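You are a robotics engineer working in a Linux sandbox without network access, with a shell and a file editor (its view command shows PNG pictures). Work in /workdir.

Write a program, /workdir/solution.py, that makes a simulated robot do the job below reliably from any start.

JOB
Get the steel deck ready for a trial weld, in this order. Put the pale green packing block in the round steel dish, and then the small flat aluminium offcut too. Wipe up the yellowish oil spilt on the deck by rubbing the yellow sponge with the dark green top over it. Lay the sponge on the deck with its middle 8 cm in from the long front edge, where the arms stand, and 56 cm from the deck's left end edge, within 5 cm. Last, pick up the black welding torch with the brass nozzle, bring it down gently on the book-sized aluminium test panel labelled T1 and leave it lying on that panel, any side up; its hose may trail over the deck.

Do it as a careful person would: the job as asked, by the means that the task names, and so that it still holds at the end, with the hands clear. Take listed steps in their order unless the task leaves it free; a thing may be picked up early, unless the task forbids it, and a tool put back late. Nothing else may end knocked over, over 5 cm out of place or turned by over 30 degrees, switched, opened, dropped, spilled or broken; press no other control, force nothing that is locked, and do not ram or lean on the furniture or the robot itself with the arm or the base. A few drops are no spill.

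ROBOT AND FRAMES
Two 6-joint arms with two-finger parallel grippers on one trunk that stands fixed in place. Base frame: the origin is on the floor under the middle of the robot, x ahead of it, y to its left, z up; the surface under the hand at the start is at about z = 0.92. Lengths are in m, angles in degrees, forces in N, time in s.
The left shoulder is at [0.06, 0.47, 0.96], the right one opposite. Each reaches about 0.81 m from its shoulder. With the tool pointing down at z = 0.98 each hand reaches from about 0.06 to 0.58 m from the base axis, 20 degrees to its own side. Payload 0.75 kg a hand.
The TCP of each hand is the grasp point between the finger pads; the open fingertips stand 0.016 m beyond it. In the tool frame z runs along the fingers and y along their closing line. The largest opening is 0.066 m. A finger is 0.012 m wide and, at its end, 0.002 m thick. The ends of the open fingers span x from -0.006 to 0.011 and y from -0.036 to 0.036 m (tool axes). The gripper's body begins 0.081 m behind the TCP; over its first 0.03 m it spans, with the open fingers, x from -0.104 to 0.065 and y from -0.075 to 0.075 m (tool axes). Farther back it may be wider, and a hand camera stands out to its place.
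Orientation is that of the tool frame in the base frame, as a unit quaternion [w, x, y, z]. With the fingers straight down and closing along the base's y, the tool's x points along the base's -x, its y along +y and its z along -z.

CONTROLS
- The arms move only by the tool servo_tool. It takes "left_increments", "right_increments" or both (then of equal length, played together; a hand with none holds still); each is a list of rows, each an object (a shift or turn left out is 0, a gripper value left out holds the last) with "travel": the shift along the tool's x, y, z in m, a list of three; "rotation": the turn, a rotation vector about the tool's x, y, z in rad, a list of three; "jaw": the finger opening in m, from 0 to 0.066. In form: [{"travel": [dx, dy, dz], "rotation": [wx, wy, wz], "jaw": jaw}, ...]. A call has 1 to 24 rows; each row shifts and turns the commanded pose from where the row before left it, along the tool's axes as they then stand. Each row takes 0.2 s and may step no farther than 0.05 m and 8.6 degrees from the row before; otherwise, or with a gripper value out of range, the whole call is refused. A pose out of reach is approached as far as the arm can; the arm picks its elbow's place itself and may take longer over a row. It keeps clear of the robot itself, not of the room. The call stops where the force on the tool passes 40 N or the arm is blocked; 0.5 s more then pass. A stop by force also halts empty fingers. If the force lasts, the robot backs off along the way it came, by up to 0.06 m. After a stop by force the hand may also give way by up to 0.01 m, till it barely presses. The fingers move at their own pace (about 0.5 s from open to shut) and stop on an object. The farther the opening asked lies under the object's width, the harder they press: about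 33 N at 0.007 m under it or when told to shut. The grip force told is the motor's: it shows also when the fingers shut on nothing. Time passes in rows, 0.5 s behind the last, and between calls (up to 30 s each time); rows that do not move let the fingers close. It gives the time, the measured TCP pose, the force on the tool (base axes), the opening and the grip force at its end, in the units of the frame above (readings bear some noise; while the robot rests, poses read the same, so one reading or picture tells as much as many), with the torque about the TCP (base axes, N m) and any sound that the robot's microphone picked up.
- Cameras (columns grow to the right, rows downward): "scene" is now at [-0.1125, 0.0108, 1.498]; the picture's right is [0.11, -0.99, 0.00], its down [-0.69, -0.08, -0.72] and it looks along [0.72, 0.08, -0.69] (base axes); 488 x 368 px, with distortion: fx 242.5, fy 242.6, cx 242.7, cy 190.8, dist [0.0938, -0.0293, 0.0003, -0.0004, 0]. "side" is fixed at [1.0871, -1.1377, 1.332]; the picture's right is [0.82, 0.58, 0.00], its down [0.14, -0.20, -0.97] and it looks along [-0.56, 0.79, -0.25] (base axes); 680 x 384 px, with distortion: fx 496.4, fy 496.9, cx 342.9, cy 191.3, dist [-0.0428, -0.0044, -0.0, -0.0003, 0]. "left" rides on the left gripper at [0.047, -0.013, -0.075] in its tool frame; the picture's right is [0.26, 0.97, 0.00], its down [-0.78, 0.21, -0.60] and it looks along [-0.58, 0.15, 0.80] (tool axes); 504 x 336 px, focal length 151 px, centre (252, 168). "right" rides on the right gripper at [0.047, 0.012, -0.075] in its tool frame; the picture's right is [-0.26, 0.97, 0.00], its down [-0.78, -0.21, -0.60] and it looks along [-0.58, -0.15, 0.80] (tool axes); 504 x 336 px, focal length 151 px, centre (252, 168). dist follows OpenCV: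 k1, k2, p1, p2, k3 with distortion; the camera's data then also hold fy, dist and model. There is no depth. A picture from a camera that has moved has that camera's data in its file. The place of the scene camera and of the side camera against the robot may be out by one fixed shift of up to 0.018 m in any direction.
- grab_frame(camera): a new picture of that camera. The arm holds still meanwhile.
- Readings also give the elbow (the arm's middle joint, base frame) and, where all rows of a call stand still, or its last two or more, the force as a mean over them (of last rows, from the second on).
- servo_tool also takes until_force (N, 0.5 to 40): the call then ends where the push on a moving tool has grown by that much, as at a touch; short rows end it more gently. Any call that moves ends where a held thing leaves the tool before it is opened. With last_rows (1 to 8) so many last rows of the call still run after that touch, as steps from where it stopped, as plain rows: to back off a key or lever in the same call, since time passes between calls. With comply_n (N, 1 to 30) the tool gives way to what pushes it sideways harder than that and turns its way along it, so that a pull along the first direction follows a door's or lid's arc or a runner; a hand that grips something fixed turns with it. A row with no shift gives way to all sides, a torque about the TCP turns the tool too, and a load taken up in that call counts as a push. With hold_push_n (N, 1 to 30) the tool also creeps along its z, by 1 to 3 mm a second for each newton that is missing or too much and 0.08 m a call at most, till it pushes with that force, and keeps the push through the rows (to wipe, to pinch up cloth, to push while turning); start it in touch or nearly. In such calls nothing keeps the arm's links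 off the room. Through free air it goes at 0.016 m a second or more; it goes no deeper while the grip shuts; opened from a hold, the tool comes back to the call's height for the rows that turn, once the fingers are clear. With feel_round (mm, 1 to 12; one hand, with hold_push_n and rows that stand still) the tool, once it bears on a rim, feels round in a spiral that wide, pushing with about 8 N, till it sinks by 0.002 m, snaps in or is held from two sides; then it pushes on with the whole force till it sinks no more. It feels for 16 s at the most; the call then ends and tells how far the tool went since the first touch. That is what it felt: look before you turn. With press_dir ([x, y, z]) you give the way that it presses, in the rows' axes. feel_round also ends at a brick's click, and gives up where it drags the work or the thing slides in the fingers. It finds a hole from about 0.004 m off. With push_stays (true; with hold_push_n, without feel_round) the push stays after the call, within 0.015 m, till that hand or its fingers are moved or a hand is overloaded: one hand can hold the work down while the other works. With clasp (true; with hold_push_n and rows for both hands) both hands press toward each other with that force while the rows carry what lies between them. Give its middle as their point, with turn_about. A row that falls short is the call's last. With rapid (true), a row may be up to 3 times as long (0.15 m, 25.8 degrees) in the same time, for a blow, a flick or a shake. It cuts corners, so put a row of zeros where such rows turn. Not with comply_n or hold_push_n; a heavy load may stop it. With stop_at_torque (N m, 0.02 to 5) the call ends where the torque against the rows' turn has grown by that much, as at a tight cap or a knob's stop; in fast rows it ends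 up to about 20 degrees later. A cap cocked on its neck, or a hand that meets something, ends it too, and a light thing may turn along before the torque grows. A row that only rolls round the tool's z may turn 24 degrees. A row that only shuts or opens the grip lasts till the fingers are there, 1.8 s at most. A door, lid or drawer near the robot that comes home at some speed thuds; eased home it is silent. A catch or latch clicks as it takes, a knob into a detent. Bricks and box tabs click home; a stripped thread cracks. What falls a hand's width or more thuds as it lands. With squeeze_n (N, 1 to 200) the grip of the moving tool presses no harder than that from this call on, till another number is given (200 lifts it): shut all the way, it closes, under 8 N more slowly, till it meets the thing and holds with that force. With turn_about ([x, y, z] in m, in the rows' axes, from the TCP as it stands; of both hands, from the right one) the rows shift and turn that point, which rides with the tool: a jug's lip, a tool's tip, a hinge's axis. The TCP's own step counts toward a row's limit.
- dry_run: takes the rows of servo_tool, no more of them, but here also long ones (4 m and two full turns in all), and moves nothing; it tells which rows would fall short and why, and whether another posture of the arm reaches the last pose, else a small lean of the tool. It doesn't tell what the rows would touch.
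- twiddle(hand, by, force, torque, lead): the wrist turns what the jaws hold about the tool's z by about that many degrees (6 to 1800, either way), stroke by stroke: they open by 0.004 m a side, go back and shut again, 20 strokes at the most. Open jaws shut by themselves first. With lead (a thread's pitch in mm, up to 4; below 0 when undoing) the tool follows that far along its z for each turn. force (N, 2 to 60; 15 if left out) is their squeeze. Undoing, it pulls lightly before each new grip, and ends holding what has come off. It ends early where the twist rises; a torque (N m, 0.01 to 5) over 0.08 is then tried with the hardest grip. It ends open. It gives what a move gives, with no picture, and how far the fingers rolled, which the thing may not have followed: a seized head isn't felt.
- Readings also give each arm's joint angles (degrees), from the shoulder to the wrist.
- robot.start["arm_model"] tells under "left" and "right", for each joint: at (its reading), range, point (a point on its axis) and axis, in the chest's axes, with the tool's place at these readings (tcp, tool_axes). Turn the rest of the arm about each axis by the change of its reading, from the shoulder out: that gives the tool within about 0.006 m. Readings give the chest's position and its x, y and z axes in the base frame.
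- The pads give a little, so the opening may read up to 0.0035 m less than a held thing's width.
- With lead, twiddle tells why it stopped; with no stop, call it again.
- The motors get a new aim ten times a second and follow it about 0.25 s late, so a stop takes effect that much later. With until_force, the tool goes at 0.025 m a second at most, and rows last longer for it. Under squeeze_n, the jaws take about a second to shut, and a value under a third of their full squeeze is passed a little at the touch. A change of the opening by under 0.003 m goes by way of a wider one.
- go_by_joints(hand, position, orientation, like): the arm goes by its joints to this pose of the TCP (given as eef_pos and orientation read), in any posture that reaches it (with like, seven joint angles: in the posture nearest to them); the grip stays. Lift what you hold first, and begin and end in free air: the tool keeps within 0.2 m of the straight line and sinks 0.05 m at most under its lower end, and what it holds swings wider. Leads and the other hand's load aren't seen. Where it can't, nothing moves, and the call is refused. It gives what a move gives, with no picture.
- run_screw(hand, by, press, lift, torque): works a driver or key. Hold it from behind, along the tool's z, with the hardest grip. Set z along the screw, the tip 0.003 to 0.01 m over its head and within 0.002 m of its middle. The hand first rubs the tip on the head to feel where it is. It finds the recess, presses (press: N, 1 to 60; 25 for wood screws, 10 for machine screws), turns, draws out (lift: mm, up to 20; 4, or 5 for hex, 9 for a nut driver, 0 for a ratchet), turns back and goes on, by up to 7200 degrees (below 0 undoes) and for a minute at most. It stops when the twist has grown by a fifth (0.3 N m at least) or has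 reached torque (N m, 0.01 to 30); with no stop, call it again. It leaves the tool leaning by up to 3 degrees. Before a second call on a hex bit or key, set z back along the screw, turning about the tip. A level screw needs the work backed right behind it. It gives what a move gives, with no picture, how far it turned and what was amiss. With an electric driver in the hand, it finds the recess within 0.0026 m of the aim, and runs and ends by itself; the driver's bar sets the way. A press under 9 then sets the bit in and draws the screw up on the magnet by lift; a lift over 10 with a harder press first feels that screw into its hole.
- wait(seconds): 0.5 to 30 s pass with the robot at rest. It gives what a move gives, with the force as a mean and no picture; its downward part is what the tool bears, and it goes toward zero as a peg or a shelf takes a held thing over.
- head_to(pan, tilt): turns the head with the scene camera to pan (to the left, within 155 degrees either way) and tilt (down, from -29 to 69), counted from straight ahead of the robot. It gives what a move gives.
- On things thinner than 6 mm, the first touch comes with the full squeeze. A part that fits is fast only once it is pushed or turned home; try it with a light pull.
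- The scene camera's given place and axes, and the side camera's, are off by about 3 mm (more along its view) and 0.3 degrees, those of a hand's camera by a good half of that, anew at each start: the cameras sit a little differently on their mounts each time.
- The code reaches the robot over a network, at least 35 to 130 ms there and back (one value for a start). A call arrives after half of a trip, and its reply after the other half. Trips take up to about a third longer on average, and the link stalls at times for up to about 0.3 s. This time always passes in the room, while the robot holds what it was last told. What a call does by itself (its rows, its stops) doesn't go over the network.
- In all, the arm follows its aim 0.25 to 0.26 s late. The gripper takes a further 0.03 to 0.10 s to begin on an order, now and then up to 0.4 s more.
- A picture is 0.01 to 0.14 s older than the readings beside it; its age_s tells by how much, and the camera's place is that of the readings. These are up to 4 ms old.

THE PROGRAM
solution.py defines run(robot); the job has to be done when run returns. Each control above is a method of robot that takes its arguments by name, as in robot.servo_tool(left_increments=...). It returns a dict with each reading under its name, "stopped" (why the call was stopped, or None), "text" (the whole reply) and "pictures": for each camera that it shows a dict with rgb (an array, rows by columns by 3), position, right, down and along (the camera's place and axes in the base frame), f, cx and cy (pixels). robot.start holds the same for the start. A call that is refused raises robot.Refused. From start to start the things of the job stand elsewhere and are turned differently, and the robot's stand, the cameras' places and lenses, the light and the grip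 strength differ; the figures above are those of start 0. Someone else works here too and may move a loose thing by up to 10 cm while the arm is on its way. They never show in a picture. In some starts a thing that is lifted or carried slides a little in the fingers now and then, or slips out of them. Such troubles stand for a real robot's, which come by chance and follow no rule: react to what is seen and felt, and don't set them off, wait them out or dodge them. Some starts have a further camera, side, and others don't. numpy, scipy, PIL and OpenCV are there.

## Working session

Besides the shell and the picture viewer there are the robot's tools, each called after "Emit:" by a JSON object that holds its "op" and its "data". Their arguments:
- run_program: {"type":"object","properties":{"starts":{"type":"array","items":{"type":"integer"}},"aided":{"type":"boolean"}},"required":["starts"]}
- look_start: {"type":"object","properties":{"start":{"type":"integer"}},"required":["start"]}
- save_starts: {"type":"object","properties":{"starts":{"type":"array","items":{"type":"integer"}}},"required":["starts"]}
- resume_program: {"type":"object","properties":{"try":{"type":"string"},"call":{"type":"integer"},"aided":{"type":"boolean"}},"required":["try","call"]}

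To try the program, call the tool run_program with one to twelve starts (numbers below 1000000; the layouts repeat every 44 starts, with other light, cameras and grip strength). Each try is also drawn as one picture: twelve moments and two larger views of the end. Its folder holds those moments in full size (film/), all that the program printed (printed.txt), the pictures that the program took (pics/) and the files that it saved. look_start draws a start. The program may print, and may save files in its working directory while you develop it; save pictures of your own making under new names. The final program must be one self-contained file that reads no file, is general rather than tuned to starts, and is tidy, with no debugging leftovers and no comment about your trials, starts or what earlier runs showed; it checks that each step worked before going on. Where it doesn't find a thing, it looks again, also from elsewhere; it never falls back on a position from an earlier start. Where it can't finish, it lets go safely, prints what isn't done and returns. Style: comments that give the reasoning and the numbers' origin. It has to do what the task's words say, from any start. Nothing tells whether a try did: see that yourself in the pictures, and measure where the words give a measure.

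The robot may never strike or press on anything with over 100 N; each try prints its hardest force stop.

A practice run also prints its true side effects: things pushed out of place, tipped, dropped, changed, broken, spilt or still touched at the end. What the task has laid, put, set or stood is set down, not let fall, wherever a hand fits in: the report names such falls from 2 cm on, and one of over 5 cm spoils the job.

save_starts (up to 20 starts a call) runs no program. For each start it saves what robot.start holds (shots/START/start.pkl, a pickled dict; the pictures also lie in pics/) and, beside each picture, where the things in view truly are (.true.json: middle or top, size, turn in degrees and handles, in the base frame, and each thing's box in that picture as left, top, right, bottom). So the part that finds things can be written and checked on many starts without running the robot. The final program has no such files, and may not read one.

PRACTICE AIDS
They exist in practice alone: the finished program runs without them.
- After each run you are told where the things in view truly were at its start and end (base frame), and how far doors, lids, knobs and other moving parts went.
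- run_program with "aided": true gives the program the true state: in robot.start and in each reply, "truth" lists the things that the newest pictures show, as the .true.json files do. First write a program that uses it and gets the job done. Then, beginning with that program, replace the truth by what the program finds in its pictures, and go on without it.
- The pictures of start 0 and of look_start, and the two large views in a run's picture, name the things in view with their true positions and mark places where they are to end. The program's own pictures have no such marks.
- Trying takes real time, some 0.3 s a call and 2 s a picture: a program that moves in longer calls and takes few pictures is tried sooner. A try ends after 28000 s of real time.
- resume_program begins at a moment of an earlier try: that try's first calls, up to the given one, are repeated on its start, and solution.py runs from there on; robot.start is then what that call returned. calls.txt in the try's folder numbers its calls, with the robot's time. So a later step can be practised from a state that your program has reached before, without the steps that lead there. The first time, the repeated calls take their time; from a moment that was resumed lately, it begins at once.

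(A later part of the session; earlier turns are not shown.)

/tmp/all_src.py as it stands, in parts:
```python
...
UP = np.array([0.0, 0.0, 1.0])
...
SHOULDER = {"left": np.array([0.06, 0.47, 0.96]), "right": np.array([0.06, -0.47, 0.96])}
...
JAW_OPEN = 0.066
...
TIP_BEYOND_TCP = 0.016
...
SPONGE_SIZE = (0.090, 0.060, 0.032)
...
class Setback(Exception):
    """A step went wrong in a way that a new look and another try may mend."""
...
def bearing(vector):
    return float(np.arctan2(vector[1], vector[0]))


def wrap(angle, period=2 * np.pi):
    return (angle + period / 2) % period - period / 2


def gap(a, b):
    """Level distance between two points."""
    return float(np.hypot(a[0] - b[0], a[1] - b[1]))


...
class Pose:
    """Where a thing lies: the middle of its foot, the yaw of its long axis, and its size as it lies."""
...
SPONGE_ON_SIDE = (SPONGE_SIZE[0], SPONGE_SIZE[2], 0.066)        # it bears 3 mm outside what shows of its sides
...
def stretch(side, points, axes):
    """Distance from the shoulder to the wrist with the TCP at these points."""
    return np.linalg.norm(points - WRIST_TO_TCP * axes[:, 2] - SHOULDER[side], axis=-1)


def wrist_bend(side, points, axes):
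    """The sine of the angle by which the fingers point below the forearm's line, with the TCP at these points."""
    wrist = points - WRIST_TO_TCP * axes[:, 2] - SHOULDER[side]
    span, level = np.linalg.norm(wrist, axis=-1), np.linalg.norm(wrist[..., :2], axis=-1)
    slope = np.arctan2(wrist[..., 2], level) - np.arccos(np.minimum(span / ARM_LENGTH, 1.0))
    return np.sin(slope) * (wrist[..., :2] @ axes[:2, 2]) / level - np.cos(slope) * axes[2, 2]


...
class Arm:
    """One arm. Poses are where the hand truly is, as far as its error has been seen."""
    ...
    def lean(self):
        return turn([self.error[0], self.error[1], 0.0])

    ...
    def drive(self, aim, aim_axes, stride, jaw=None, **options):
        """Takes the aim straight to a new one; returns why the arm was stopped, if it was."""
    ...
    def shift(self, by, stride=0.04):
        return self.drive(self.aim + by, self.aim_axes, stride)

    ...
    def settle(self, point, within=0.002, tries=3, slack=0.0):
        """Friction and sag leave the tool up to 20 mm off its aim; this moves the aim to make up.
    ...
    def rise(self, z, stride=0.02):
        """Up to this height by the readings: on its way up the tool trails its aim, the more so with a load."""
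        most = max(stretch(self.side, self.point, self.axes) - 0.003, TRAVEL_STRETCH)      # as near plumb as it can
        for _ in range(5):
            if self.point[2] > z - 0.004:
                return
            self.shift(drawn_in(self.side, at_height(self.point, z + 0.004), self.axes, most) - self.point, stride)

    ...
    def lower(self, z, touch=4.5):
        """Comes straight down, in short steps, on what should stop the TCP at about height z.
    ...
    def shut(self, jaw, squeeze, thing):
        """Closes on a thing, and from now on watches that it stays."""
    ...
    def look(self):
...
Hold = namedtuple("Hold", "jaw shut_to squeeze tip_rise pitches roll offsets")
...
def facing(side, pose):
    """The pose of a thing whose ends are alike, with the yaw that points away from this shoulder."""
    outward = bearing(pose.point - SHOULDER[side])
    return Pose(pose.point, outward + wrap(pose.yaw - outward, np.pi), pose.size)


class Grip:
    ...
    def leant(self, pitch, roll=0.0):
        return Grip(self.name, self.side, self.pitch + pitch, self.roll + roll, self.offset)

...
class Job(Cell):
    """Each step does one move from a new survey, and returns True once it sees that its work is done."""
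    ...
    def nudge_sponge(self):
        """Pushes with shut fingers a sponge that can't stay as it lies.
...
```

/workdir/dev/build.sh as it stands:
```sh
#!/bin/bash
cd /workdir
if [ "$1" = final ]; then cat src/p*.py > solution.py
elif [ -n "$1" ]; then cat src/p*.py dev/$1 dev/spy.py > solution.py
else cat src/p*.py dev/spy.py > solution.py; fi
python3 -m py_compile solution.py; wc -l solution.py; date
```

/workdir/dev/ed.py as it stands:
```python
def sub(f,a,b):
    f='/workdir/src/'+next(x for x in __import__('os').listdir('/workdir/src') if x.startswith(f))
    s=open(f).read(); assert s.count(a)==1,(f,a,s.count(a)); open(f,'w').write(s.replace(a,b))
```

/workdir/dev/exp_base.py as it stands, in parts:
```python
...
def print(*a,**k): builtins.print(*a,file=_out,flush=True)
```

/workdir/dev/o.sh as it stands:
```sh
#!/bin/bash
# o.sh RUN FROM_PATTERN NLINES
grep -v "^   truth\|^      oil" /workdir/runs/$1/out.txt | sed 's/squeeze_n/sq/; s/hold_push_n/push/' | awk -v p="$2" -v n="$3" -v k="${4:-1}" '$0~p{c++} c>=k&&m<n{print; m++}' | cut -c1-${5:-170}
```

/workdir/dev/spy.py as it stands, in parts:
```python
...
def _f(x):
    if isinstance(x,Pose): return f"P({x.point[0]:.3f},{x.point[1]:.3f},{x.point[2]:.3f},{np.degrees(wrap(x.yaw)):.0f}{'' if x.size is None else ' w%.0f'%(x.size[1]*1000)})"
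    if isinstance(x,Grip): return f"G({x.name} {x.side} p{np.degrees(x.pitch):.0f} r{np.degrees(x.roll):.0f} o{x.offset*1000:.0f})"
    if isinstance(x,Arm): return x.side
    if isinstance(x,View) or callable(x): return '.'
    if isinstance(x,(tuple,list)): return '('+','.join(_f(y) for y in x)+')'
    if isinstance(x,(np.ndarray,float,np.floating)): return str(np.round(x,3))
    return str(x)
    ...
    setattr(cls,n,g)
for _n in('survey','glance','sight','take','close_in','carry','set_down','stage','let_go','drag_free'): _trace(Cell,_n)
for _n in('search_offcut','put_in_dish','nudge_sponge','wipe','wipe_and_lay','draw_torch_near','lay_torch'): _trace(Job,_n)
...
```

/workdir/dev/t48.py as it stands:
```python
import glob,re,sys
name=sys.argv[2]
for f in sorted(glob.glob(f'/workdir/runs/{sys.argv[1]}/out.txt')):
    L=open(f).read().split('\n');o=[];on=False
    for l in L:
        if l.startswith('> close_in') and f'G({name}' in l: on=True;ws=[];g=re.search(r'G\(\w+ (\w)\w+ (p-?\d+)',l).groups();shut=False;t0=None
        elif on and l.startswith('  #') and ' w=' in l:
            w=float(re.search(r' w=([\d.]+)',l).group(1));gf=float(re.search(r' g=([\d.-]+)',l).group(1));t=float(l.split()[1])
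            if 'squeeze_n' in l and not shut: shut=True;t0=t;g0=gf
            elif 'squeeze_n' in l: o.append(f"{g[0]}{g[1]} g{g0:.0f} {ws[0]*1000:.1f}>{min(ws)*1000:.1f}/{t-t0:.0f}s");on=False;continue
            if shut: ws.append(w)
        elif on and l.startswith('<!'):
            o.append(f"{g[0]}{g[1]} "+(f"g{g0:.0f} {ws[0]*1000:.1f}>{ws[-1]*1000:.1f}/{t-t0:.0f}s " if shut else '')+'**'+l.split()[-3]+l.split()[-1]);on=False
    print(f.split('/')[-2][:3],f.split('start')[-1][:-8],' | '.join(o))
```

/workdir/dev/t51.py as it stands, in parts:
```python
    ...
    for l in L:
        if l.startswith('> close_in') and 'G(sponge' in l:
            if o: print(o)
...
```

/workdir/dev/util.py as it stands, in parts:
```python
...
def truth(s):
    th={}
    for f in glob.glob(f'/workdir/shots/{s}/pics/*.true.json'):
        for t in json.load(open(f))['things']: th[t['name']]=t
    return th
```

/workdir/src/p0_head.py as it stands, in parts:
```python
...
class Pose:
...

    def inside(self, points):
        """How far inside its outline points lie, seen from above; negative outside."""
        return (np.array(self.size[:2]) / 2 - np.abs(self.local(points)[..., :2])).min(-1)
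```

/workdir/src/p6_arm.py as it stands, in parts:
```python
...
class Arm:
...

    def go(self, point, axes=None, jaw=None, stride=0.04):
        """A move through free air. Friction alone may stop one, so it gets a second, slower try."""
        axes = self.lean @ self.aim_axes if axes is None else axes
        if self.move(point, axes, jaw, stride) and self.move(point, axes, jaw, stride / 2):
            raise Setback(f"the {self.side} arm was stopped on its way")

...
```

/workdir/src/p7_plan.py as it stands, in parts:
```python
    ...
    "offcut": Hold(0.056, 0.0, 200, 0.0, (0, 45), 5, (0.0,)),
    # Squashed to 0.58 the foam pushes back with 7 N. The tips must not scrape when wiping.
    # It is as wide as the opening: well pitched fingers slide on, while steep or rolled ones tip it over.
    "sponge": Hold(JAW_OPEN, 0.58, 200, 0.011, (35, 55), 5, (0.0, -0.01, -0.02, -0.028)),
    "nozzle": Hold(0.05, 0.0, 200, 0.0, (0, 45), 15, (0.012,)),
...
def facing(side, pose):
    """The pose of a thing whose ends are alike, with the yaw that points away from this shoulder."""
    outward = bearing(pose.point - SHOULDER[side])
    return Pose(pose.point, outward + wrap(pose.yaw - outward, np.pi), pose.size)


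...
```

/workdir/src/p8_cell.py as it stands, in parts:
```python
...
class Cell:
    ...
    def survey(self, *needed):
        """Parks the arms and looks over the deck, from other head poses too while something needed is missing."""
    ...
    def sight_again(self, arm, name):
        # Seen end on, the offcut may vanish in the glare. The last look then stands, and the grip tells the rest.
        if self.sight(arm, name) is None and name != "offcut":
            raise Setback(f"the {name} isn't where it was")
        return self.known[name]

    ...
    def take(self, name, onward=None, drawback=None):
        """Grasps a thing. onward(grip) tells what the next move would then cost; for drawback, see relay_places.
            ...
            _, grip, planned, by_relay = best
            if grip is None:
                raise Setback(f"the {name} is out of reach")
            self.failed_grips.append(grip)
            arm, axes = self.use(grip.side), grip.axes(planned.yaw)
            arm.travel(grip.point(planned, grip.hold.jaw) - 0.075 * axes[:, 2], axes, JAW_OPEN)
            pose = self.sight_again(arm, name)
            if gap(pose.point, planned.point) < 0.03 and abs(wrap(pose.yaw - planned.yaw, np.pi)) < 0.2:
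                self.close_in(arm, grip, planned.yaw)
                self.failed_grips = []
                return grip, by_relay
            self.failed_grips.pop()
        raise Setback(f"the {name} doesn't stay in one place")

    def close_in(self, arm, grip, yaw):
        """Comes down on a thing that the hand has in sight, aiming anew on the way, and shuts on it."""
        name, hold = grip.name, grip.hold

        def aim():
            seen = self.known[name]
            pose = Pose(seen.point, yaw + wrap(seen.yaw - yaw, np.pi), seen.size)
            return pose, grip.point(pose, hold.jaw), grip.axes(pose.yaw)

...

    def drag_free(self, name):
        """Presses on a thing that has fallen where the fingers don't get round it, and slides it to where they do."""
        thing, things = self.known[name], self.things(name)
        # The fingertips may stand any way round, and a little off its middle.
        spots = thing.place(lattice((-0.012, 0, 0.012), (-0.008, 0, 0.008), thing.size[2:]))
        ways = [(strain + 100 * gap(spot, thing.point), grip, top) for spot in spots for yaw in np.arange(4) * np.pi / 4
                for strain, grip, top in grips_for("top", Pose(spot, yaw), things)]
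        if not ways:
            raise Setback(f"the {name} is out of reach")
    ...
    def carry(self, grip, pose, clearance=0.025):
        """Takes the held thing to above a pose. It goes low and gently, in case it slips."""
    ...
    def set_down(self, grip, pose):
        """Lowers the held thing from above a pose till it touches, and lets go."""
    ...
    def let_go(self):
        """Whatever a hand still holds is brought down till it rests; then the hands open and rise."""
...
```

```bash
cd /workdir; PYTHONPATH=/workdir/dev python3 - <<'E'
from ed import sub
import re
s=open('/workdir/src/p8_cell.py').read()
a=s.index('    def close_in(');b=s.index('    def drag_free(')
new='''    def sight_closer(self, arm, name, yaw):
        """Another look at a thing that the hand is about to take; returns its pose, facing as near this yaw as it can."""
        before = self.known[name]
        seen = self.sight_again(arm, name)
        if gap(seen.point, before.point) > 0.02 or seen.size != before.size:
            raise Setback(f"the {name} has moved")
        return seen.toward(yaw)

    def close_in(self, arm, grip, pose):
        """Comes down round a thing that the hand has in sight, aiming anew on the way; returns where it lies."""
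        point, axes = grip.point(pose, grip.hold.jaw), grip.axes(pose.yaw)
        arm.go(point - 0.05 * axes[:, 2], axes, stride=0.015)
        arm.settle(point - 0.05 * axes[:, 2], 0.0015, slack=0.01)
        pose = self.sight_closer(arm, grip.name, pose.yaw)
        point, axes = grip.point(pose, grip.hold.jaw), grip.axes(pose.yaw)
        above = point + (0.012 + min(pose.size[2], 0.016)) * UP
        arm.go(above, axes, grip.hold.jaw, 0.01)
        arm.settle(above, slack=0.005)
        arm.lower(point[2], 7.0)
        return pose

    def straddle(self, arm, grip, sponge):
        """Does the same for the sponge, which is as wide as the fingers open.

        A finger that came down on its edge would roll it over. So the hand is rolled, and its lower finger
        goes down well beside the sponge and pushes it along. The other one then just clears the far edge.
        """
        def ease(way):
            """An arm that draws in sags, so it should reach out as the roll is undone."""
            point, axes = grip.point(sponge, JAW_OPEN), grip.leant(0.0, way * roll).axes(sponge.yaw)
            return stretch(arm.side, point, axes) + (wrist_bend(arm.side, point, axes) < 0.2)

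        def plan():
            """The level and the rolled hand's axes, and the TCP of each with that finger at the sponge's side."""
            axes, rolled = grip.axes(sponge.yaw), grip.leant(0.0, way * roll).axes(sponge.yaw)
            tip = np.array([0.0, -way * JAW_OPEN / 2, TIP_BEYOND_TCP])
            beside = grip.point(sponge, JAW_OPEN) + axes @ tip
            beside += axes[:, 2] * (sponge.point[2] + sponge.size[2] - 0.004 - beside[2]) / axes[2, 2]
            return axes, rolled, beside - axes @ tip, beside - rolled @ tip

        roll = np.radians(15)           # puts the tips 17 mm apart in height, and the sponge's top midway
        way = min((1, -1), key=ease)
        axes, rolled, _, touching = plan()
        start = touching - 0.008 * way * axes[:, 1]
        arm.go(start - 0.06 * axes[:, 2], rolled, stride=0.015)
        arm.settle(start - 0.06 * axes[:, 2], 0.003, slack=0.01)
        arm.advance(start - 0.028 * axes[:, 2])
        sponge = self.sight_closer(arm, "sponge", sponge.yaw)
        axes, rolled, level, touching = plan()
        across = way * axes[:, 1]
        arm.advance(touching - 0.008 * across, rolled)
        arm.advance(touching + 0.003 * across)
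        # Were the hand to draw back even by a millimetre, the second finger would catch. So it keeps on pushing.
        arm.advance(arm.point + level - touching + 0.007 * across, axes)
        # Open fingers read 0.2 N at most, unless the sponge is rolling between them.
        if arm.grip_force > 0.45:
            raise Setback("a finger has caught the sponge's edge")
        sponge = Pose(sponge.point + across * ((arm.point - level) @ across), sponge.yaw, sponge.size)
        arm.advance(grip.point(sponge, JAW_OPEN))
        return sponge

    def grasp(self, arm, grip, pose):
        name, hold = grip.name, grip.hold
        pose = (self.straddle if pose.size == SPONGE_SIZE else self.close_in)(arm, grip, pose)
        if arm.point[2] > grip.point(pose, hold.jaw)[2] + 0.011:
            raise Setback(f"the fingers didn't get down round the {name}")
        arm.shut(hold.shut_to * pose.size[1], hold.squeeze, pose)
        self.held_size = self.known.pop(name).size
        self.by_head.pop(name, None)
        # Foam that is askew pushes back with half the force. Hard things may read 3.5 mm under their width.
        if arm.grip_force < 4.5 if hold.shut_to else not -0.005 < arm.jaw - pose.size[1] < 0.003:
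            raise Setback(f"the fingers have a poor hold of the {name}")

'''
open('/workdir/src/p8_cell.py','w').write(s[:a]+new+s[b:])
sub('p8','self.close_in(arm, grip, planned.yaw)','self.grasp(arm, grip, pose.toward(planned.yaw))')
sub('p0','''    def inside(self, points):''','''    def toward(self, yaw):
        """The same pose of a thing whose ends are alike, with the one of its two yaws that is nearer to this."""
        return Pose(self.point, yaw + wrap(self.yaw - yaw, np.pi), self.size)

    def inside(self, points):''')
sub('p7','''    outward = bearing(pose.point - SHOULDER[side])
    return Pose(pose.point, outward + wrap(pose.yaw - outward, np.pi), pose.size)
''','''    return pose.toward(bearing(pose.point - SHOULDER[side]))
''')
sub('p7','''    # Squashed to 0.58 the foam pushes back with 7 N. The tips must not scrape when wiping.
    # It is as wide as the opening: well pitched fingers slide on, while steep or rolled ones tip it over.
    "sponge": Hold(JAW_OPEN, 0.58, 200, 0.011,''','''    # Squashed to 0.58 the foam pushes back with 8 N. The tips must not scrape when wiping.
    # It is as wide as the opening: well pitched fingers slide on, while steep or rolled ones tip it over.
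    "sponge": Hold(JAW_OPEN, 0.58, 200, 0.009,''')
sub('p6','''    def go(self, point, axes=None, jaw=None, stride=0.04):''','''    def advance(self, point, axes=None):
        """Goes slowly to a point near by, and on till it has got there, but never back."""
        way = point - self.point
        self.drive(self.aim + way, self.aim_axes if axes is None else self.lean.T @ axes, 0.005)
        way /= np.linalg.norm(way)
        for _ in range(2):
            left = (point - self.point) @ way
            if left < 0.002 or self.shift(left * way, 0.005):
                return

    def go(self, point, axes=None, jaw=None, stride=0.04):''')
E
sed -i "s/'take','close_in',/'take','grasp',/" dev/spy.py
sed -i "s/> close_in/> grasp/" dev/t48.py dev/t51.py
cat > dev/e15.py <<'E'
_shut=Arm.shut
def shut2(self,jaw,squeeze,thing):
    self.look(); t=self.robot.truth['sponge']
    print('#%d g %.1f top %.0f;'%(self.robot.n,self.grip_force,t['top_z']*1000-920),end=' ')
    _shut(self,jaw,squeeze,thing)
Arm.shut=shut2
def run(robot):
    job=Job(robot)
    job.survey('sponge','panel','dish')
    home=job.known['sponge'];rng=np.random.default_rng(int(home.point[1]*1000)%100)
    for k in range(9):
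        try:
            if 'sponge' not in job.known: job.survey('sponge')
            if job.known['sponge'].size==SPONGE_ON_SIDE:
                job.nudge_sponge();job.survey('sponge');print('nudged',_f(job.known['sponge']))
            job.known['sponge'].point[:2]+=rng.uniform(-.012,.012,2)
            grip,_=job.take('sponge')
            arm=job.arms[grip.side];gs=[arm.grip_force];ws=[arm.jaw];zs=[]
            here=Pose(home.point+np.r_[rng.uniform(-.02,.0),rng.uniform(-.02,.02),0],facing('left',home).yaw+rng.uniform(-.4,.4),job.held_size)
            z=arm.point[2]
            try:
                arm.rise(z+0.035,0.01);gs.append(arm.grip_force)
                job.carry(grip,here);gs.append(arm.grip_force)
                job.set_down(grip,here)
            finally:
                print(_f(grip),'z%.0f w%.0f'%((z-.92)*1000,ws[0]*1000),gs)
        except Setback as e:
            print('**',robot.n,e);job.let_go();job.known.pop('sponge',None)
E
dev/build.sh e15.py
```

```text
1863 solution.py
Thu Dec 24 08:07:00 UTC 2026
```

Emit:
{"op": "run_program", "data": {"starts": [143,152,153,147], "aided": true}}

```text
start 143: the program ran to its end; ended at 376 s after 346 calls; force stops 0; side effects: sponge was laid on the spill, not wiped over it; picture: runs/026_start143/film.png
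truly, at the start (base frame, m): packing block middle [0.347, -0.242, 0.95], turned 110.0 degrees; steel parts dish middle [0.287, 0.202, 0.941], turned -90.0 degrees; aluminium offcut middle [0.31, -0.138, 0.945], turned 110.0 degrees; sponge middle [0.487, 0.296, 0.936]; steel deck top [0.57, -0.15, 0.92], turned -90.0 degrees; welding torch middle [0.641, -0.292, 0.938], turned -90.0 degrees; aluminium test panel middle [0.308, -0.192, 0.931], turned 110.0 degrees; gas nozzle middle [0.541, -0.201, 0.93], turned -90.0 degrees; pliers middle [0.342, 0.449, 0.928], turned -90.0 degrees
truly, at the end (base frame, m): packing block middle [0.347, -0.242, 0.95], turned 110.0 degrees; steel parts dish middle [0.287, 0.202, 0.941], turned -90.0 degrees; aluminium offcut middle [0.31, -0.138, 0.945], turned 110.0 degrees; sponge middle [0.49, 0.315, 0.936]; steel deck top [0.57, -0.15, 0.92], turned -90.0 degrees; welding torch middle [0.641, -0.292, 0.938], turned -90.0 degrees; aluminium test panel middle [0.308, -0.192, 0.931], turned 110.0 degrees; pliers middle [0.342, 0.449, 0.928], turned -90.0 degrees; scouring pad middle [0.66, 0.34, 0.925], turned -78.0 degrees; spray bottle middle [0.85, 0.27, 1.055], turned 70.0 degrees; spray bottle trigger middle [0.837, 0.236, 1.145], turned to -0.0 degrees (shut 0.0, open 20.0); gas nozzle middle [0.541, -0.201, 0.93], turned -90.0 degrees
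truly, parts that move: spray bottle trigger turns from 0 (shut) to 20 (open) degrees: -0 at the start, -0 to -0 on the way, -0 at the end
#21 g 0.0 top 32; G(sponge left p35 r0 o0) z26 w35 [8.4, 7.9, 8.2]
#59 g 0.1 top 32; G(sponge left p35 r0 o0) z24 w36 [9.3, 8.5, 8.6]
#95 g 0.0 top 32; G(sponge left p35 r0 o0) z26 w40 [6.6, 7.7, 7.6]
#132 g 0.1 top 32; G(sponge left p35 r0 o0) z25 w35 [8.5, 8.8, 8.5]
#170 g 0.0 top 32; G(sponge left p35 r0 o0) z26 w36 [8.8, 7.8, 7.4]
#208 g 0.0 top 32; G(sponge left p35 r0 o0) z26 w36 [8.1, 7.7, 7.8]
#245 g 0.1 top 32; G(sponge left p35 r0 o0) z27 w33 [9.7, 9.3, 9.0]
#287 g 0.1 top 32; G(sponge left p35 r0 o0) z27 w37 [6.8, 7.2, 7.6]
#324 g 0.1 top 32; G(sponge left p35 r0 o0) z26 w36 [8.0, 8.2, 7.7]

start 152: the program ran to its end; ended at 410 s after 361 calls; force stops 1, the hardest at 40 N; side effects: none; picture: runs/026_start152/film.png
truly, at the start (base frame, m): packing block middle [0.362, -0.256, 0.95], turned -113.0 degrees; steel parts dish middle [0.297, 0.115, 0.941], turned -121.0 degrees; aluminium offcut middle [0.319, -0.357, 0.945], turned -113.0 degrees; sponge middle [0.504, 0.077, 0.936]; steel deck top [0.57, -0.25, 0.92], turned -90.0 degrees; welding torch middle [0.641, -0.392, 0.938], turned -90.0 degrees; aluminium test panel middle [0.357, -0.319, 0.931], turned -113.0 degrees; pliers middle [0.342, 0.349, 0.928], turned -90.0 degrees; gas nozzle middle [0.541, -0.301, 0.93], turned -90.0 degrees; scouring pad middle [0.66, 0.24, 0.925], turned -78.0 degrees; torch trigger middle [0.663, -0.402, 0.939], slid to -0.0 (shut 0.0, open 0.005)
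truly, at the end (base frame, m): packing block middle [0.362, -0.256, 0.95], turned -113.0 degrees; steel parts dish middle [0.297, 0.115, 0.941], turned -121.0 degrees; aluminium offcut middle [0.319, -0.357, 0.945], turned -113.0 degrees; sponge middle [0.543, 0.104, 0.936]; steel deck top [0.57, -0.25, 0.92], turned -90.0 degrees; welding torch middle [0.641, -0.392, 0.938], turned -90.0 degrees; aluminium test panel middle [0.357, -0.319, 0.931], turned -113.0 degrees; pliers middle [0.342, 0.349, 0.928], turned -90.0 degrees; scouring pad middle [0.66, 0.24, 0.925], turned -78.0 degrees; gas nozzle middle [0.541, -0.301, 0.93], turned -90.0 degrees; spray bottle trigger middle [0.837, 0.136, 1.145], turned to -0.0 degrees (shut 0.0, open 20.0); spray bottle middle [0.85, 0.17, 1.055], turned 70.0 degrees
truly, parts that move: torch trigger slides from 0 (shut) to 5 (open) mm: -0 at the start, -0 to -0 on the way, -0 at the end; spray bottle trigger turns from 0 (shut) to 20 (open) degrees: -0 at the start, -0 to -0 on the way, -0 at the end
#24 g 0.1 top 32; G(sponge left p40 r0 o0) z30 w36 [7.4, 6.8, 7.1]
#61 g 0.0 top 32; G(sponge left p35 r0 o0) z26 w36 [7.4, 6.4, 6.3]
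#96 g 0.1 top 32; G(sponge left p50 r0 o0) z26 w37 [8.7, 7.4, 7.3]
#142 g 0.1 top 32; G(sponge left p35 r0 o0) z19 w37 [9.3, 7.5, 8.0]
#185 g 0.0 top 32; G(sponge left p35 r0 o0) z26 w36 [6.8, 6.6, 6.7]
#220 g 0.2 top 32; G(sponge left p45 r0 o0) z27 w37 [7.5, 6.9, 6.9]
#261 g 0.1 top 32; G(sponge left p45 r0 o0) z26 w37 [7.7, 7.0, 7.3]
#297 g 0.2 top 32; G(sponge right p55 r0 o-10) z28 w37 [6.7, 6.4, 6.4]
#342 g 0.1 top 32; ** 344 the fingers have a poor hold of the sponge

start 153: the program ran to its end; ended at 469 s after 371 calls; force stops 0; side effects: none; picture: runs/026_start153/film.png
truly, at the start (base frame, m): packing block middle [0.284, -0.236, 0.95], turned 23.0 degrees; steel parts dish middle [0.341, 0.237, 0.941], turned -129.0 degrees; aluminium offcut middle [0.386, -0.193, 0.945], turned 23.0 degrees; sponge middle [0.514, 0.257, 0.936]; steel deck top [0.57, -0.15, 0.92], turned -90.0 degrees; welding torch middle [0.641, -0.292, 0.938], turned -90.0 degrees; aluminium test panel middle [0.332, -0.194, 0.931], turned 23.0 degrees; gas nozzle middle [0.541, -0.201, 0.93], turned -90.0 degrees; pliers middle [0.342, 0.449, 0.928], turned -90.0 degrees
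truly, at the end (base frame, m): packing block middle [0.284, -0.236, 0.95], turned 23.0 degrees; steel parts dish middle [0.358, 0.153, 0.941], turned -125.0 degrees; aluminium offcut middle [0.386, -0.193, 0.945], turned 23.0 degrees; sponge middle [0.529, 0.283, 0.936]; steel deck top [0.57, -0.15, 0.92], turned -90.0 degrees; welding torch middle [0.641, -0.292, 0.938], turned -90.0 degrees; aluminium test panel middle [0.332, -0.194, 0.931], turned 23.0 degrees; scouring pad middle [0.66, 0.34, 0.925], turned -78.0 degrees; pliers middle [0.342, 0.449, 0.928], turned -90.0 degrees; spray bottle trigger middle [0.838, 0.235, 1.145], turned to -0.0 degrees (shut 0.0, open 20.0); spray bottle middle [0.85, 0.27, 1.055], turned 70.0 degrees; gas nozzle middle [0.541, -0.201, 0.93], turned -90.0 degrees
truly, parts that move: spray bottle trigger turns from 0 (shut) to 20 (open) degrees: -0 at the start, -0 to -0 on the way, -0 at the end
#25 g 0.1 top 39; G(sponge left p35 r0 o0) z25 w36 [4.5]
** 29 the left hand lost its grip
#56 g 0.6 top 39; ** 58 the fingers have a poor hold of the sponge
#86 g 0.1 top 39; ** 88 the fingers have a poor hold of the sponge
#117 g 0.1 top 68; ** 119 the fingers have a poor hold of the sponge
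nudged P(0.545,0.238,0.920,63 w32)
#172 g 0.0 top 65; G(sponge left p35 r0 o0) z24 w21 [9.2, 10.2, 9.5]
nudged P(0.542,0.262,0.920,69 w32)
#236 g 0.0 top 65; G(sponge left p35 r0 o0) z24 w20 [11.1, 9.6, 10.5]
nudged P(0.476,0.307,0.920,57 w60)
#292 g 0.1 top 39; G(sponge left p35 r0 o0) z27 w36 [5.3]
** 297 the left hand lost its grip
#321 g 0.0 top 32; G(sponge left p35 r0 o0) z25 w36 [8.3, 7.1, 6.4]
#359 g 1.4 top 39; G(sponge left p35 r0 o0) z26 w36 [5.2, 2.2]
** 367 the left hand lost its grip

start 147: the program ran to its end; ended at 384 s after 314 calls; force stops 0; side effects: none; picture: runs/026_start147/film.png
truly, at the start (base frame, m): packing block middle [0.346, -0.174, 0.95], turned -92.0 degrees; steel parts dish middle [0.323, 0.204, 0.941], turned -116.0 degrees; aluminium offcut middle [0.343, -0.284, 0.945], turned -92.0 degrees; sponge middle [0.474, 0.278, 0.936]; steel deck top [0.57, -0.15, 0.92], turned -90.0 degrees; welding torch middle [0.641, -0.292, 0.938], turned -90.0 degrees; aluminium test panel middle [0.364, -0.234, 0.931], turned -92.0 degrees; gas nozzle middle [0.54, -0.202, 0.93], turned -90.0 degrees; pliers middle [0.342, 0.449, 0.928], turned -90.0 degrees
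truly, at the end (base frame, m): packing block middle [0.346, -0.174, 0.95], turned -92.0 degrees; steel parts dish middle [0.323, 0.204, 0.941], turned -116.0 degrees; aluminium offcut middle [0.343, -0.284, 0.945], turned -92.0 degrees; sponge middle [0.477, 0.251, 0.936]; steel deck top [0.57, -0.15, 0.92], turned -90.0 degrees; welding torch middle [0.641, -0.292, 0.938], turned -90.0 degrees; aluminium test panel middle [0.364, -0.234, 0.931], turned -92.0 degrees; scouring pad middle [0.66, 0.34, 0.925], turned -78.0 degrees; pliers middle [0.342, 0.449, 0.928], turned -90.0 degrees; spray bottle middle [0.85, 0.27, 1.055], turned 70.0 degrees; spray bottle trigger middle [0.838, 0.235, 1.145], turned to -0.0 degrees (shut 0.0, open 20.0); gas nozzle middle [0.54, -0.202, 0.93], turned -90.0 degrees
truly, parts that move: spray bottle trigger turns from 0 (shut) to 20 (open) degrees: -0 at the start, -0 to -0 on the way, -0 at the end
#25 g 0.1 top 32; G(sponge left p35 r0 o0) z26 w36 [8.3, 7.7, 7.6]
#62 g 0.1 top 32; G(sponge left p35 r0 o0) z26 w37 [8.1, 7.9, 7.1]
#95 g 1.4 top 40; G(sponge left p35 r0 o0) z27 w36 [5.7]
** 102 the left hand lost its grip
#127 g 0.8 top 40; ** 129 the fingers have a poor hold of the sponge
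#159 g 0.0 top 41; G(sponge left p35 r0 o0) z28 w36 [4.6]
** 165 the left hand lost its grip
#190 g 0.1 top 41; G(sponge left p35 r0 o0) z29 w36 [4.6, 1.8, 1.5]
** 202 the left hand lost its grip
#225 g 0.1 top 32; G(sponge left p35 r0 o0) z26 w36 [8.6, 7.8, 8.1]
#260 g 0.1 top 32; G(sponge left p35 r0 o0) z26 w36 [8.7, 7.3, 7.2]
#295 g 0.1 top 32; G(sponge left p35 r0 o0) z23 w36 [9.2, 8.4, 8.7]
```

```bash
cd /workdir; dev/o.sh 026_start153 "> take" 30 1 150; echo; dev/o.sh 026_start147 "> take" 26 3 150; grep -n "PIC" runs/026_start153/out.txt | head -14;  grep -n "PIC" runs/026_start147/out.txt | head -22
```

```text
> take sponge
  #9 14.9 l9  [0.4815, 0.2538, 1.0427] d[-1, 1, -7] t[-0.1, 0.6] F[-16, 14, -8] e62 j-34,99 w=0.0661 g=0.0 
  #10 16.1 l3  [0.4984, 0.2393, 1.0006] d[-2, 2, -6] t[0.5, 0.6] F[-17, 14, -3] e60 j-34,96 w=0.0661 g=0.1 
> sight left sponge
  #11 PIC 2 left sight:sponge
      find_sponge 0.91 P(0.509,0.256,0.920,64 w60) [ 4.8 -4. ] 4.3
      find_sponge 0.49 P(0.509,0.256,0.942,64 w60) [ 4.9 -4. ] 26.2
< sight P(0.509,0.256,0.920,64 w60)
> grasp left G(sponge left p35 r0 o0) P(0.509,0.256,0.920,64 w60)
  #12 18.6 l2  [0.4792, 0.2191, 0.994] d[2, -1, -20] t[1.4, 1.6] F[17, -15, 3] e73 j-32,83 w=0.0661 g=0.0 
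  #13 19.4 l1  [0.4771, 0.2196, 0.9966] d[1, -2, -26] t[1.4, 2.0] F[0, 1, -9] e73 j-31,84 w=0.0661 g=0.0 
  #14 20.4 l1  [0.4764, 0.2206, 1.0042] d[0, -1, -25] t[1.3, 1.8] F[4, -3, -7] e72 j-31,85 w=0.0661 g=0.0 
  #15 22.0 l5  [0.4851, 0.2354, 0.993] d[-1, -3, -20] t[1.0, 1.7] F[16, -15, 3] e76 j-31,81 w=0.0661 g=0.1 
  #16 22.8 l1  [0.4871, 0.2395, 0.9898] d[0, -2, -20] t[0.9, 1.7] F[16, -15, 2] e76 j-31,80 w=0.0661 g=0.0 
> sight left sponge
  #17 PIC 3 left sight:sponge
      find_sponge 0.97 P(0.506,0.257,0.920,64 w60) [0.3 1. ] -1.0
      find_sponge 0.70 P(0.507,0.257,0.942,64 w60) [0.3 0.9] 20.9
< sight P(0.506,0.257,0.920,64 w60)
  #18 26.3 l6  [0.4897, 0.2511, 0.9667] d[-1, -3, -19] t[0.8, 2.0] F[15, -15, 2] e82 j-32,75 w=0.0661 g=0.1 
  #19 27.6 l3  [0.4962, 0.2511, 0.9735] d[-5, 1, -11] t[0.3, 1.2] F[-11, 8, -4] e80 j-32,75 w=0.0661 g=0.2 
  #20 28.7 l2  [0.5022, 0.2495, 0.9775] d[-4, 1, -7] t[0.1, 0.7] F[-15, 12, -3] e79 j-32,75 w=0.0661 g=0.1 
  #21 29.9 l3  [0.514, 0.2439, 0.9688] d[-3, 0, -8] t[0.3, 0.4] F[-19, 13, -5] e60 j-28,92 w=0.0661 g=0.1 
  #22 31.7 l6  [0.5182, 0.2483, 0.9476] d[-2, -3, -2] t[0.2, 0.2] F[8, -8, 10] e63 j-28,88 w=0.0661 g=0.0 
  #23 32.7 l2  [0.5189, 0.2489, 0.9439] d[-2, -4, 1] t[0.3, 0.1] F[8, -9, 12] e64 j-29,87 w=0.0661 g=0.1 
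  #24 33.5 l1  [0.519, 0.2499, 0.9422] d[-3, -4, 2] t[0.2, 0.0] F[9, -11, 14] e64 j-29,87 w=0.0661 g=0.1 
  #25 PIC 4 left grasp:sponge
  #26 35.0 l1 {'sq': 200} [0.5195, 0.2511, 0.9419] d[-2, -3, 1] t[0.6, -0.1] F[5, -8, 12] e64 j-29,87 w=0.0356 g=5.0 
  #27 35.8 l1  [0.5195, 0.2512, 0.9419] d[-2, -2, 1] t[0.6, -0.1] F[5, -7, 12] e64 j-29,87 w=0.0356 g=4.5 
< take (G(sponge left p35 r0 o0),inf)

> take sponge
  #81 95.3 l1  [0.4927, 0.2941, 1.0346] d[0, 0, -12] t[0.3, 0.8] F[-6, 0, -10] e66 j33,96 w=0.0657 g=0.1 
  #82 96.5 l3  [0.5093, 0.3117, 1.0158] d[-2, -1, 8] t[-0.1, -0.3] F[-10, 1, 0] e66 j33,94 w=0.0657 g=0.0 
> sight left sponge
  #83 PIC 8 left sight:sponge
      find_sponge 0.97 P(0.484,0.273,0.920,69 w60) [-0.7 -0.3] -0.6
      find_sponge 0.70 P(0.484,0.273,0.942,69 w60) [-0.8 -0.2] 21.0
< sight P(0.484,0.273,0.920,69 w60)
> grasp left G(sponge left p35 r0 o0) P(0.484,0.273,0.920,-111 w60)
  #84 98.6 l2  [0.4919, 0.3201, 1.0117] d[3, 0, -9] t[0.6, 0.8] F[20, -2, 4] e84 j36,79 w=0.0657 g=0.1 
  #85 100.5 l6  [0.482, 0.3055, 0.9942] d[2, 2, -9] t[0.2, 0.6] F[21, -2, 2] e90 j37,75 w=0.0657 g=0.1 
> sight left sponge
  #86 PIC 9 left sight:sponge
      find_sponge 0.97 P(0.483,0.276,0.920,69 w60) [ 0.7 -0. ] 0.8
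      find_sponge 0.51 P(0.506,0.296,0.942,-22 w60) [ 6.6 -2.7] 8.9
< sight P(0.483,0.276,0.920,69 w60)
  #87 103.5 l6  [0.4749, 0.2909, 0.9759] d[2, 2, -4] t[0.5, 0.5] F[16, 0, 2] e94 j38,70 w=0.0657 g=0.1 
  #88 104.4 l1  [0.4732, 0.2889, 0.9715] d[2, 3, -5] t[0.1, 0.4] F[16, 0, 3] e95 j39,69 w=0.0657 g=0.1 
  #89 105.6 l3  [0.4826, 0.2863, 0.9782] d[-1, 2, 3] t[-0.2, -0.3] F[-17, 3, -4] e92 j39,70 w=0.0657 g=0.1 
  #90 106.4 l1  [0.4853, 0.2859, 0.9787] d[-2, 2, 4] t[-0.2, -0.3] F[-19, 3, -3] e92 j39,70 w=0.0657 g=0.0 
  #91 107.6 l3  [0.4966, 0.2823, 0.9704] d[-1, 3, 3] t[-0.2, -0.7] F[-21, 4, -3] e76 j33,84 w=0.0657 g=0.1 
  #92 109.4 l6  [0.4969, 0.2731, 0.9559] d[3, 4, 13] t[-0.1, -1.2] F[4, 2, 11] e78 j34,81 w=0.0657 g=0.6 
  #93 110.4 l2  [0.4966, 0.2704, 0.9499] d[4, 5, 16] t[-0.2, -1.5] F[5, 3, 15] e79 j34,80 w=0.066 g=0.9 
  #94 111.2 l1  [0.4965, 0.2693, 0.9489] d[5, 5, 17] t[-0.3, -1.4] F[6, 4, 16] e79 j34,80 w=0.066 g=1.4 
  #95 PIC 10 left grasp:sponge
  #96 113.1 l1 {'sq': 200} [0.4962, 0.2672, 0.9486] d[5, 3, 17] t[-0.7, -1.4] F[-3, 4, 12] e79 j34,79 w=0.036 g=5.9 
6:  #6 PIC 0 scene survey:sponge
7:  #8 PIC 1 scene survey:sponge
15:  #11 PIC 2 left sight:sponge
26:  #17 PIC 3 left sight:sponge
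37:  #25 PIC 4 left grasp:sponge
52:  #38 PIC 5 scene survey:sponge
59:  #41 PIC 6 left sight:sponge
71:  #48 PIC 7 left sight:sponge
82:  #56 PIC 8 left grasp:sponge
98:  #69 PIC 9 scene survey:sponge
105:  #72 PIC 10 left sight:sponge
116:  #78 PIC 11 left sight:sponge
127:  #86 PIC 12 left grasp:sponge
146:  #102 PIC 13 scene survey:sponge
6:  #6 PIC 0 scene survey:sponge
7:  #8 PIC 1 scene survey:sponge
15:  #11 PIC 2 left sight:sponge
27:  #18 PIC 3 left sight:sponge
37:  #25 PIC 4 left grasp:sponge
66:  #50 PIC 5 left sight:sponge
75:  #54 PIC 6 left sight:sponge
86:  #62 PIC 7 left grasp:sponge
112:  #83 PIC 8 left sight:sponge
120:  #86 PIC 9 left sight:sponge
132:  #95 PIC 10 left grasp:sponge
148:  #110 PIC 11 scene survey:sponge
155:  #113 PIC 12 left sight:sponge
166:  #119 PIC 13 left sight:sponge
177:  #127 PIC 14 left grasp:sponge
195:  #142 PIC 15 scene survey:sponge
202:  #145 PIC 16 left sight:sponge
213:  #151 PIC 17 left sight:sponge
224:  #159 PIC 18 left grasp:sponge
239:  #173 PIC 19 scene survey:sponge
246:  #176 PIC 20 left sight:sponge
257:  #182 PIC 21 left sight:sponge
```

```bash
cd /workdir; PYTHONPATH=/workdir/dev python3 - <<'E'
from ed import sub
s=open('/workdir/src/p8_cell.py').read()
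a=s.index('        roll = np.radians(15)           # puts');b=s.index('    def grasp(')
new='''        def come_in(*steps):
            """Through places given by how far that finger is short of the sponge's side, and drawn back."""
            for short, back in steps:
                arm.step_to(touching - short * way * axes[:, 1] - back * axes[:, 2], rolled)

        roll = np.radians(15)           # puts the tips 17 mm apart in height, and the sponge's top midway
        way = min((1, -1), key=ease)
        axes, rolled, level, touching = plan()
        # A joint that turns back makes the hand rise or sink by 10 mm or more, so it comes in on one slant.
        arm.go(touching - 0.04 * way * axes[:, 1] - 0.06 * axes[:, 2], rolled, stride=0.015)
        come_in((0.032, 0.045), (0.024, 0.03))
        sponge = self.sight_closer(arm, "sponge", sponge.yaw)
        axes, rolled, level, touching = plan()
        come_in((0.016, 0.014), (0.01, 0.002), (0.005, 0.0), (0.0, 0.0), (-0.003, 0.0))
        # Were the hand to draw back even by a millimetre, the second finger would catch. So it keeps on pushing.
        across = way * axes[:, 1]
        arm.step_to(level + 0.01 * across, axes)
        arm.step_to(level + 0.012 * across + 0.005 * axes[:, 2], axes)
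        # Open fingers read 0.2 N at most, unless the sponge is rolling between them.
        if arm.grip_force > 0.45:
            raise Setback("a finger has caught the sponge's edge")
        sponge = Pose(sponge.point + across * ((arm.point - level) @ across), sponge.yaw, sponge.size)
        arm.settle(grip.point(sponge, JAW_OPEN))
        return sponge

'''
open('/workdir/src/p8_cell.py','w').write(s[:a]+new+s[b:])
s=open('/workdir/src/p6_arm.py').read()
a=s.index('    def advance(');b=s.index('    def go(')
new='''    def step_to(self, point, axes):
        """A short, slow move that also makes up for what the last one was off."""
        self.drive(self.aim + point - self.point, self.lean.T @ axes, 0.005)

'''
open('/workdir/src/p6_arm.py','w').write(s[:a]+new+s[b:])
E
sed -i 's/for k in range(9):/for k in range(7):/' dev/e15.py; dev/build.sh e15.py; dev/o.sh 026_start152 "> grasp" 22 9 170; grep -n "stopped" runs/026_start152/out.txt | grep -v "left the" | cut -c1-260
```

```text
1861 solution.py
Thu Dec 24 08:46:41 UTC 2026
> grasp right G(sponge right p50 r0 o-28) P(0.518,0.097,0.920,37 w60)
  #331 377.8 r2  [0.4504, 0.0367, 0.9999] d[-2, 3, -15] t[-1.2, 1.2] F[8, 11, -2] e74 j-15,30 w=0.066 g=0.1 
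  #332 378.6 r1  [0.452, 0.0345, 1.0027] d[-3, 3, -17] t[-0.9, 1.4] F[4, 7, -6] e74 j-14,30 w=0.066 g=0.0 
  #333 380.3 r6  [0.4696, 0.0444, 1.0191] d[-5, -1, 7] t[0.5, -0.0] F[-15, -19, -5] e67 j-11,31 w=0.066 g=0.0 
  #334 381.5 r3  [0.4796, 0.0526, 1.0148] d[-5, 0, 7] t[0.5, -0.0] F[-16, -20, -6] e63 j-10,33 w=0.066 g=0.0 
> sight right sponge
  #335 PIC 28 right sight:sponge
      find_sponge 0.96 P(0.521,0.090,0.920,36 w60) [-0.8  0.2] 2.4
      find_sponge 0.60 P(0.521,0.090,0.942,36 w60) [-0.7  0.1] 24.1
< sight P(0.521,0.090,0.920,36 w60)
  #336 385.3 r9  [0.4948, 0.0562, 0.9824] d[-3, 2, 15] t[0.9, -0.2] F[2, 5, 7] e64 j-11,27 w=0.066 g=0.1 
  #337 386.3 r2  [0.4958, 0.0571, 0.9748] d[-4, 3, 14] t[0.9, -0.2] F[2, 4, 7] e64 j-11,26 w=0.066 g=0.1 
  #338 387.5 r3  [0.4885, 0.0611, 0.9695] d[-2, 0, 9] t[0.5, -0.1] F[6, 7, 6] e64 j-13,26 w=0.066 g=0.0 
  #339 388.3 r1  [0.4871, 0.0619, 0.9692] d[-1, 0, 9] t[0.5, -0.1] F[5, 5, 4] e64 j-14,26 w=0.066 g=0.1 
  #340 389.5 r3  [0.4796, 0.0682, 0.9593] d[-2, -3, 7] t[0.5, -0.0] F[-12, -23, -1] e60 j-35,34 w=0.066 g=0.0 
  #341 390.9 r4  [0.4913, 0.0831, 0.9521] d[-5, 1, 6] t[0.7, -0.2] F[-16, -25, -3] e52 j-32,36 w=0.066 g=0.1 
  #342 PIC 29 right grasp:sponge
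  #343 392.2 r1 {'sq': 200} [0.4922, 0.0836, 0.9533] d[-4, 2, 7] t[0.7, -0.1] F[-10, -17, 0] e52 j-32,37 w=0.035 g=4.2 
  #344 393.0 r1  [0.4923, 0.0836, 0.9533] d[-4, 2, 7] t[0.7, -0.1] F[-10, -16, -1] e52 j-32,37 w=0.035 g=4.1 
<! grasp the fingers have a poor hold of the sponge
<! take the fingers have a poor hold of the sponge
> let_go
428:  #320 365.2 r1 {'squeeze_n': 200} [0.5019, 0.0824, 0.9425] d[2, 1, 16] t[1.1, -1.5] F[8, 14, 2] e58 j-47,27 w=0.0602 g=1.7 stopped in row 1 (right hand): the force on the tool passed its limit at 40 N (the readings are from after the stop); the commanded 
```

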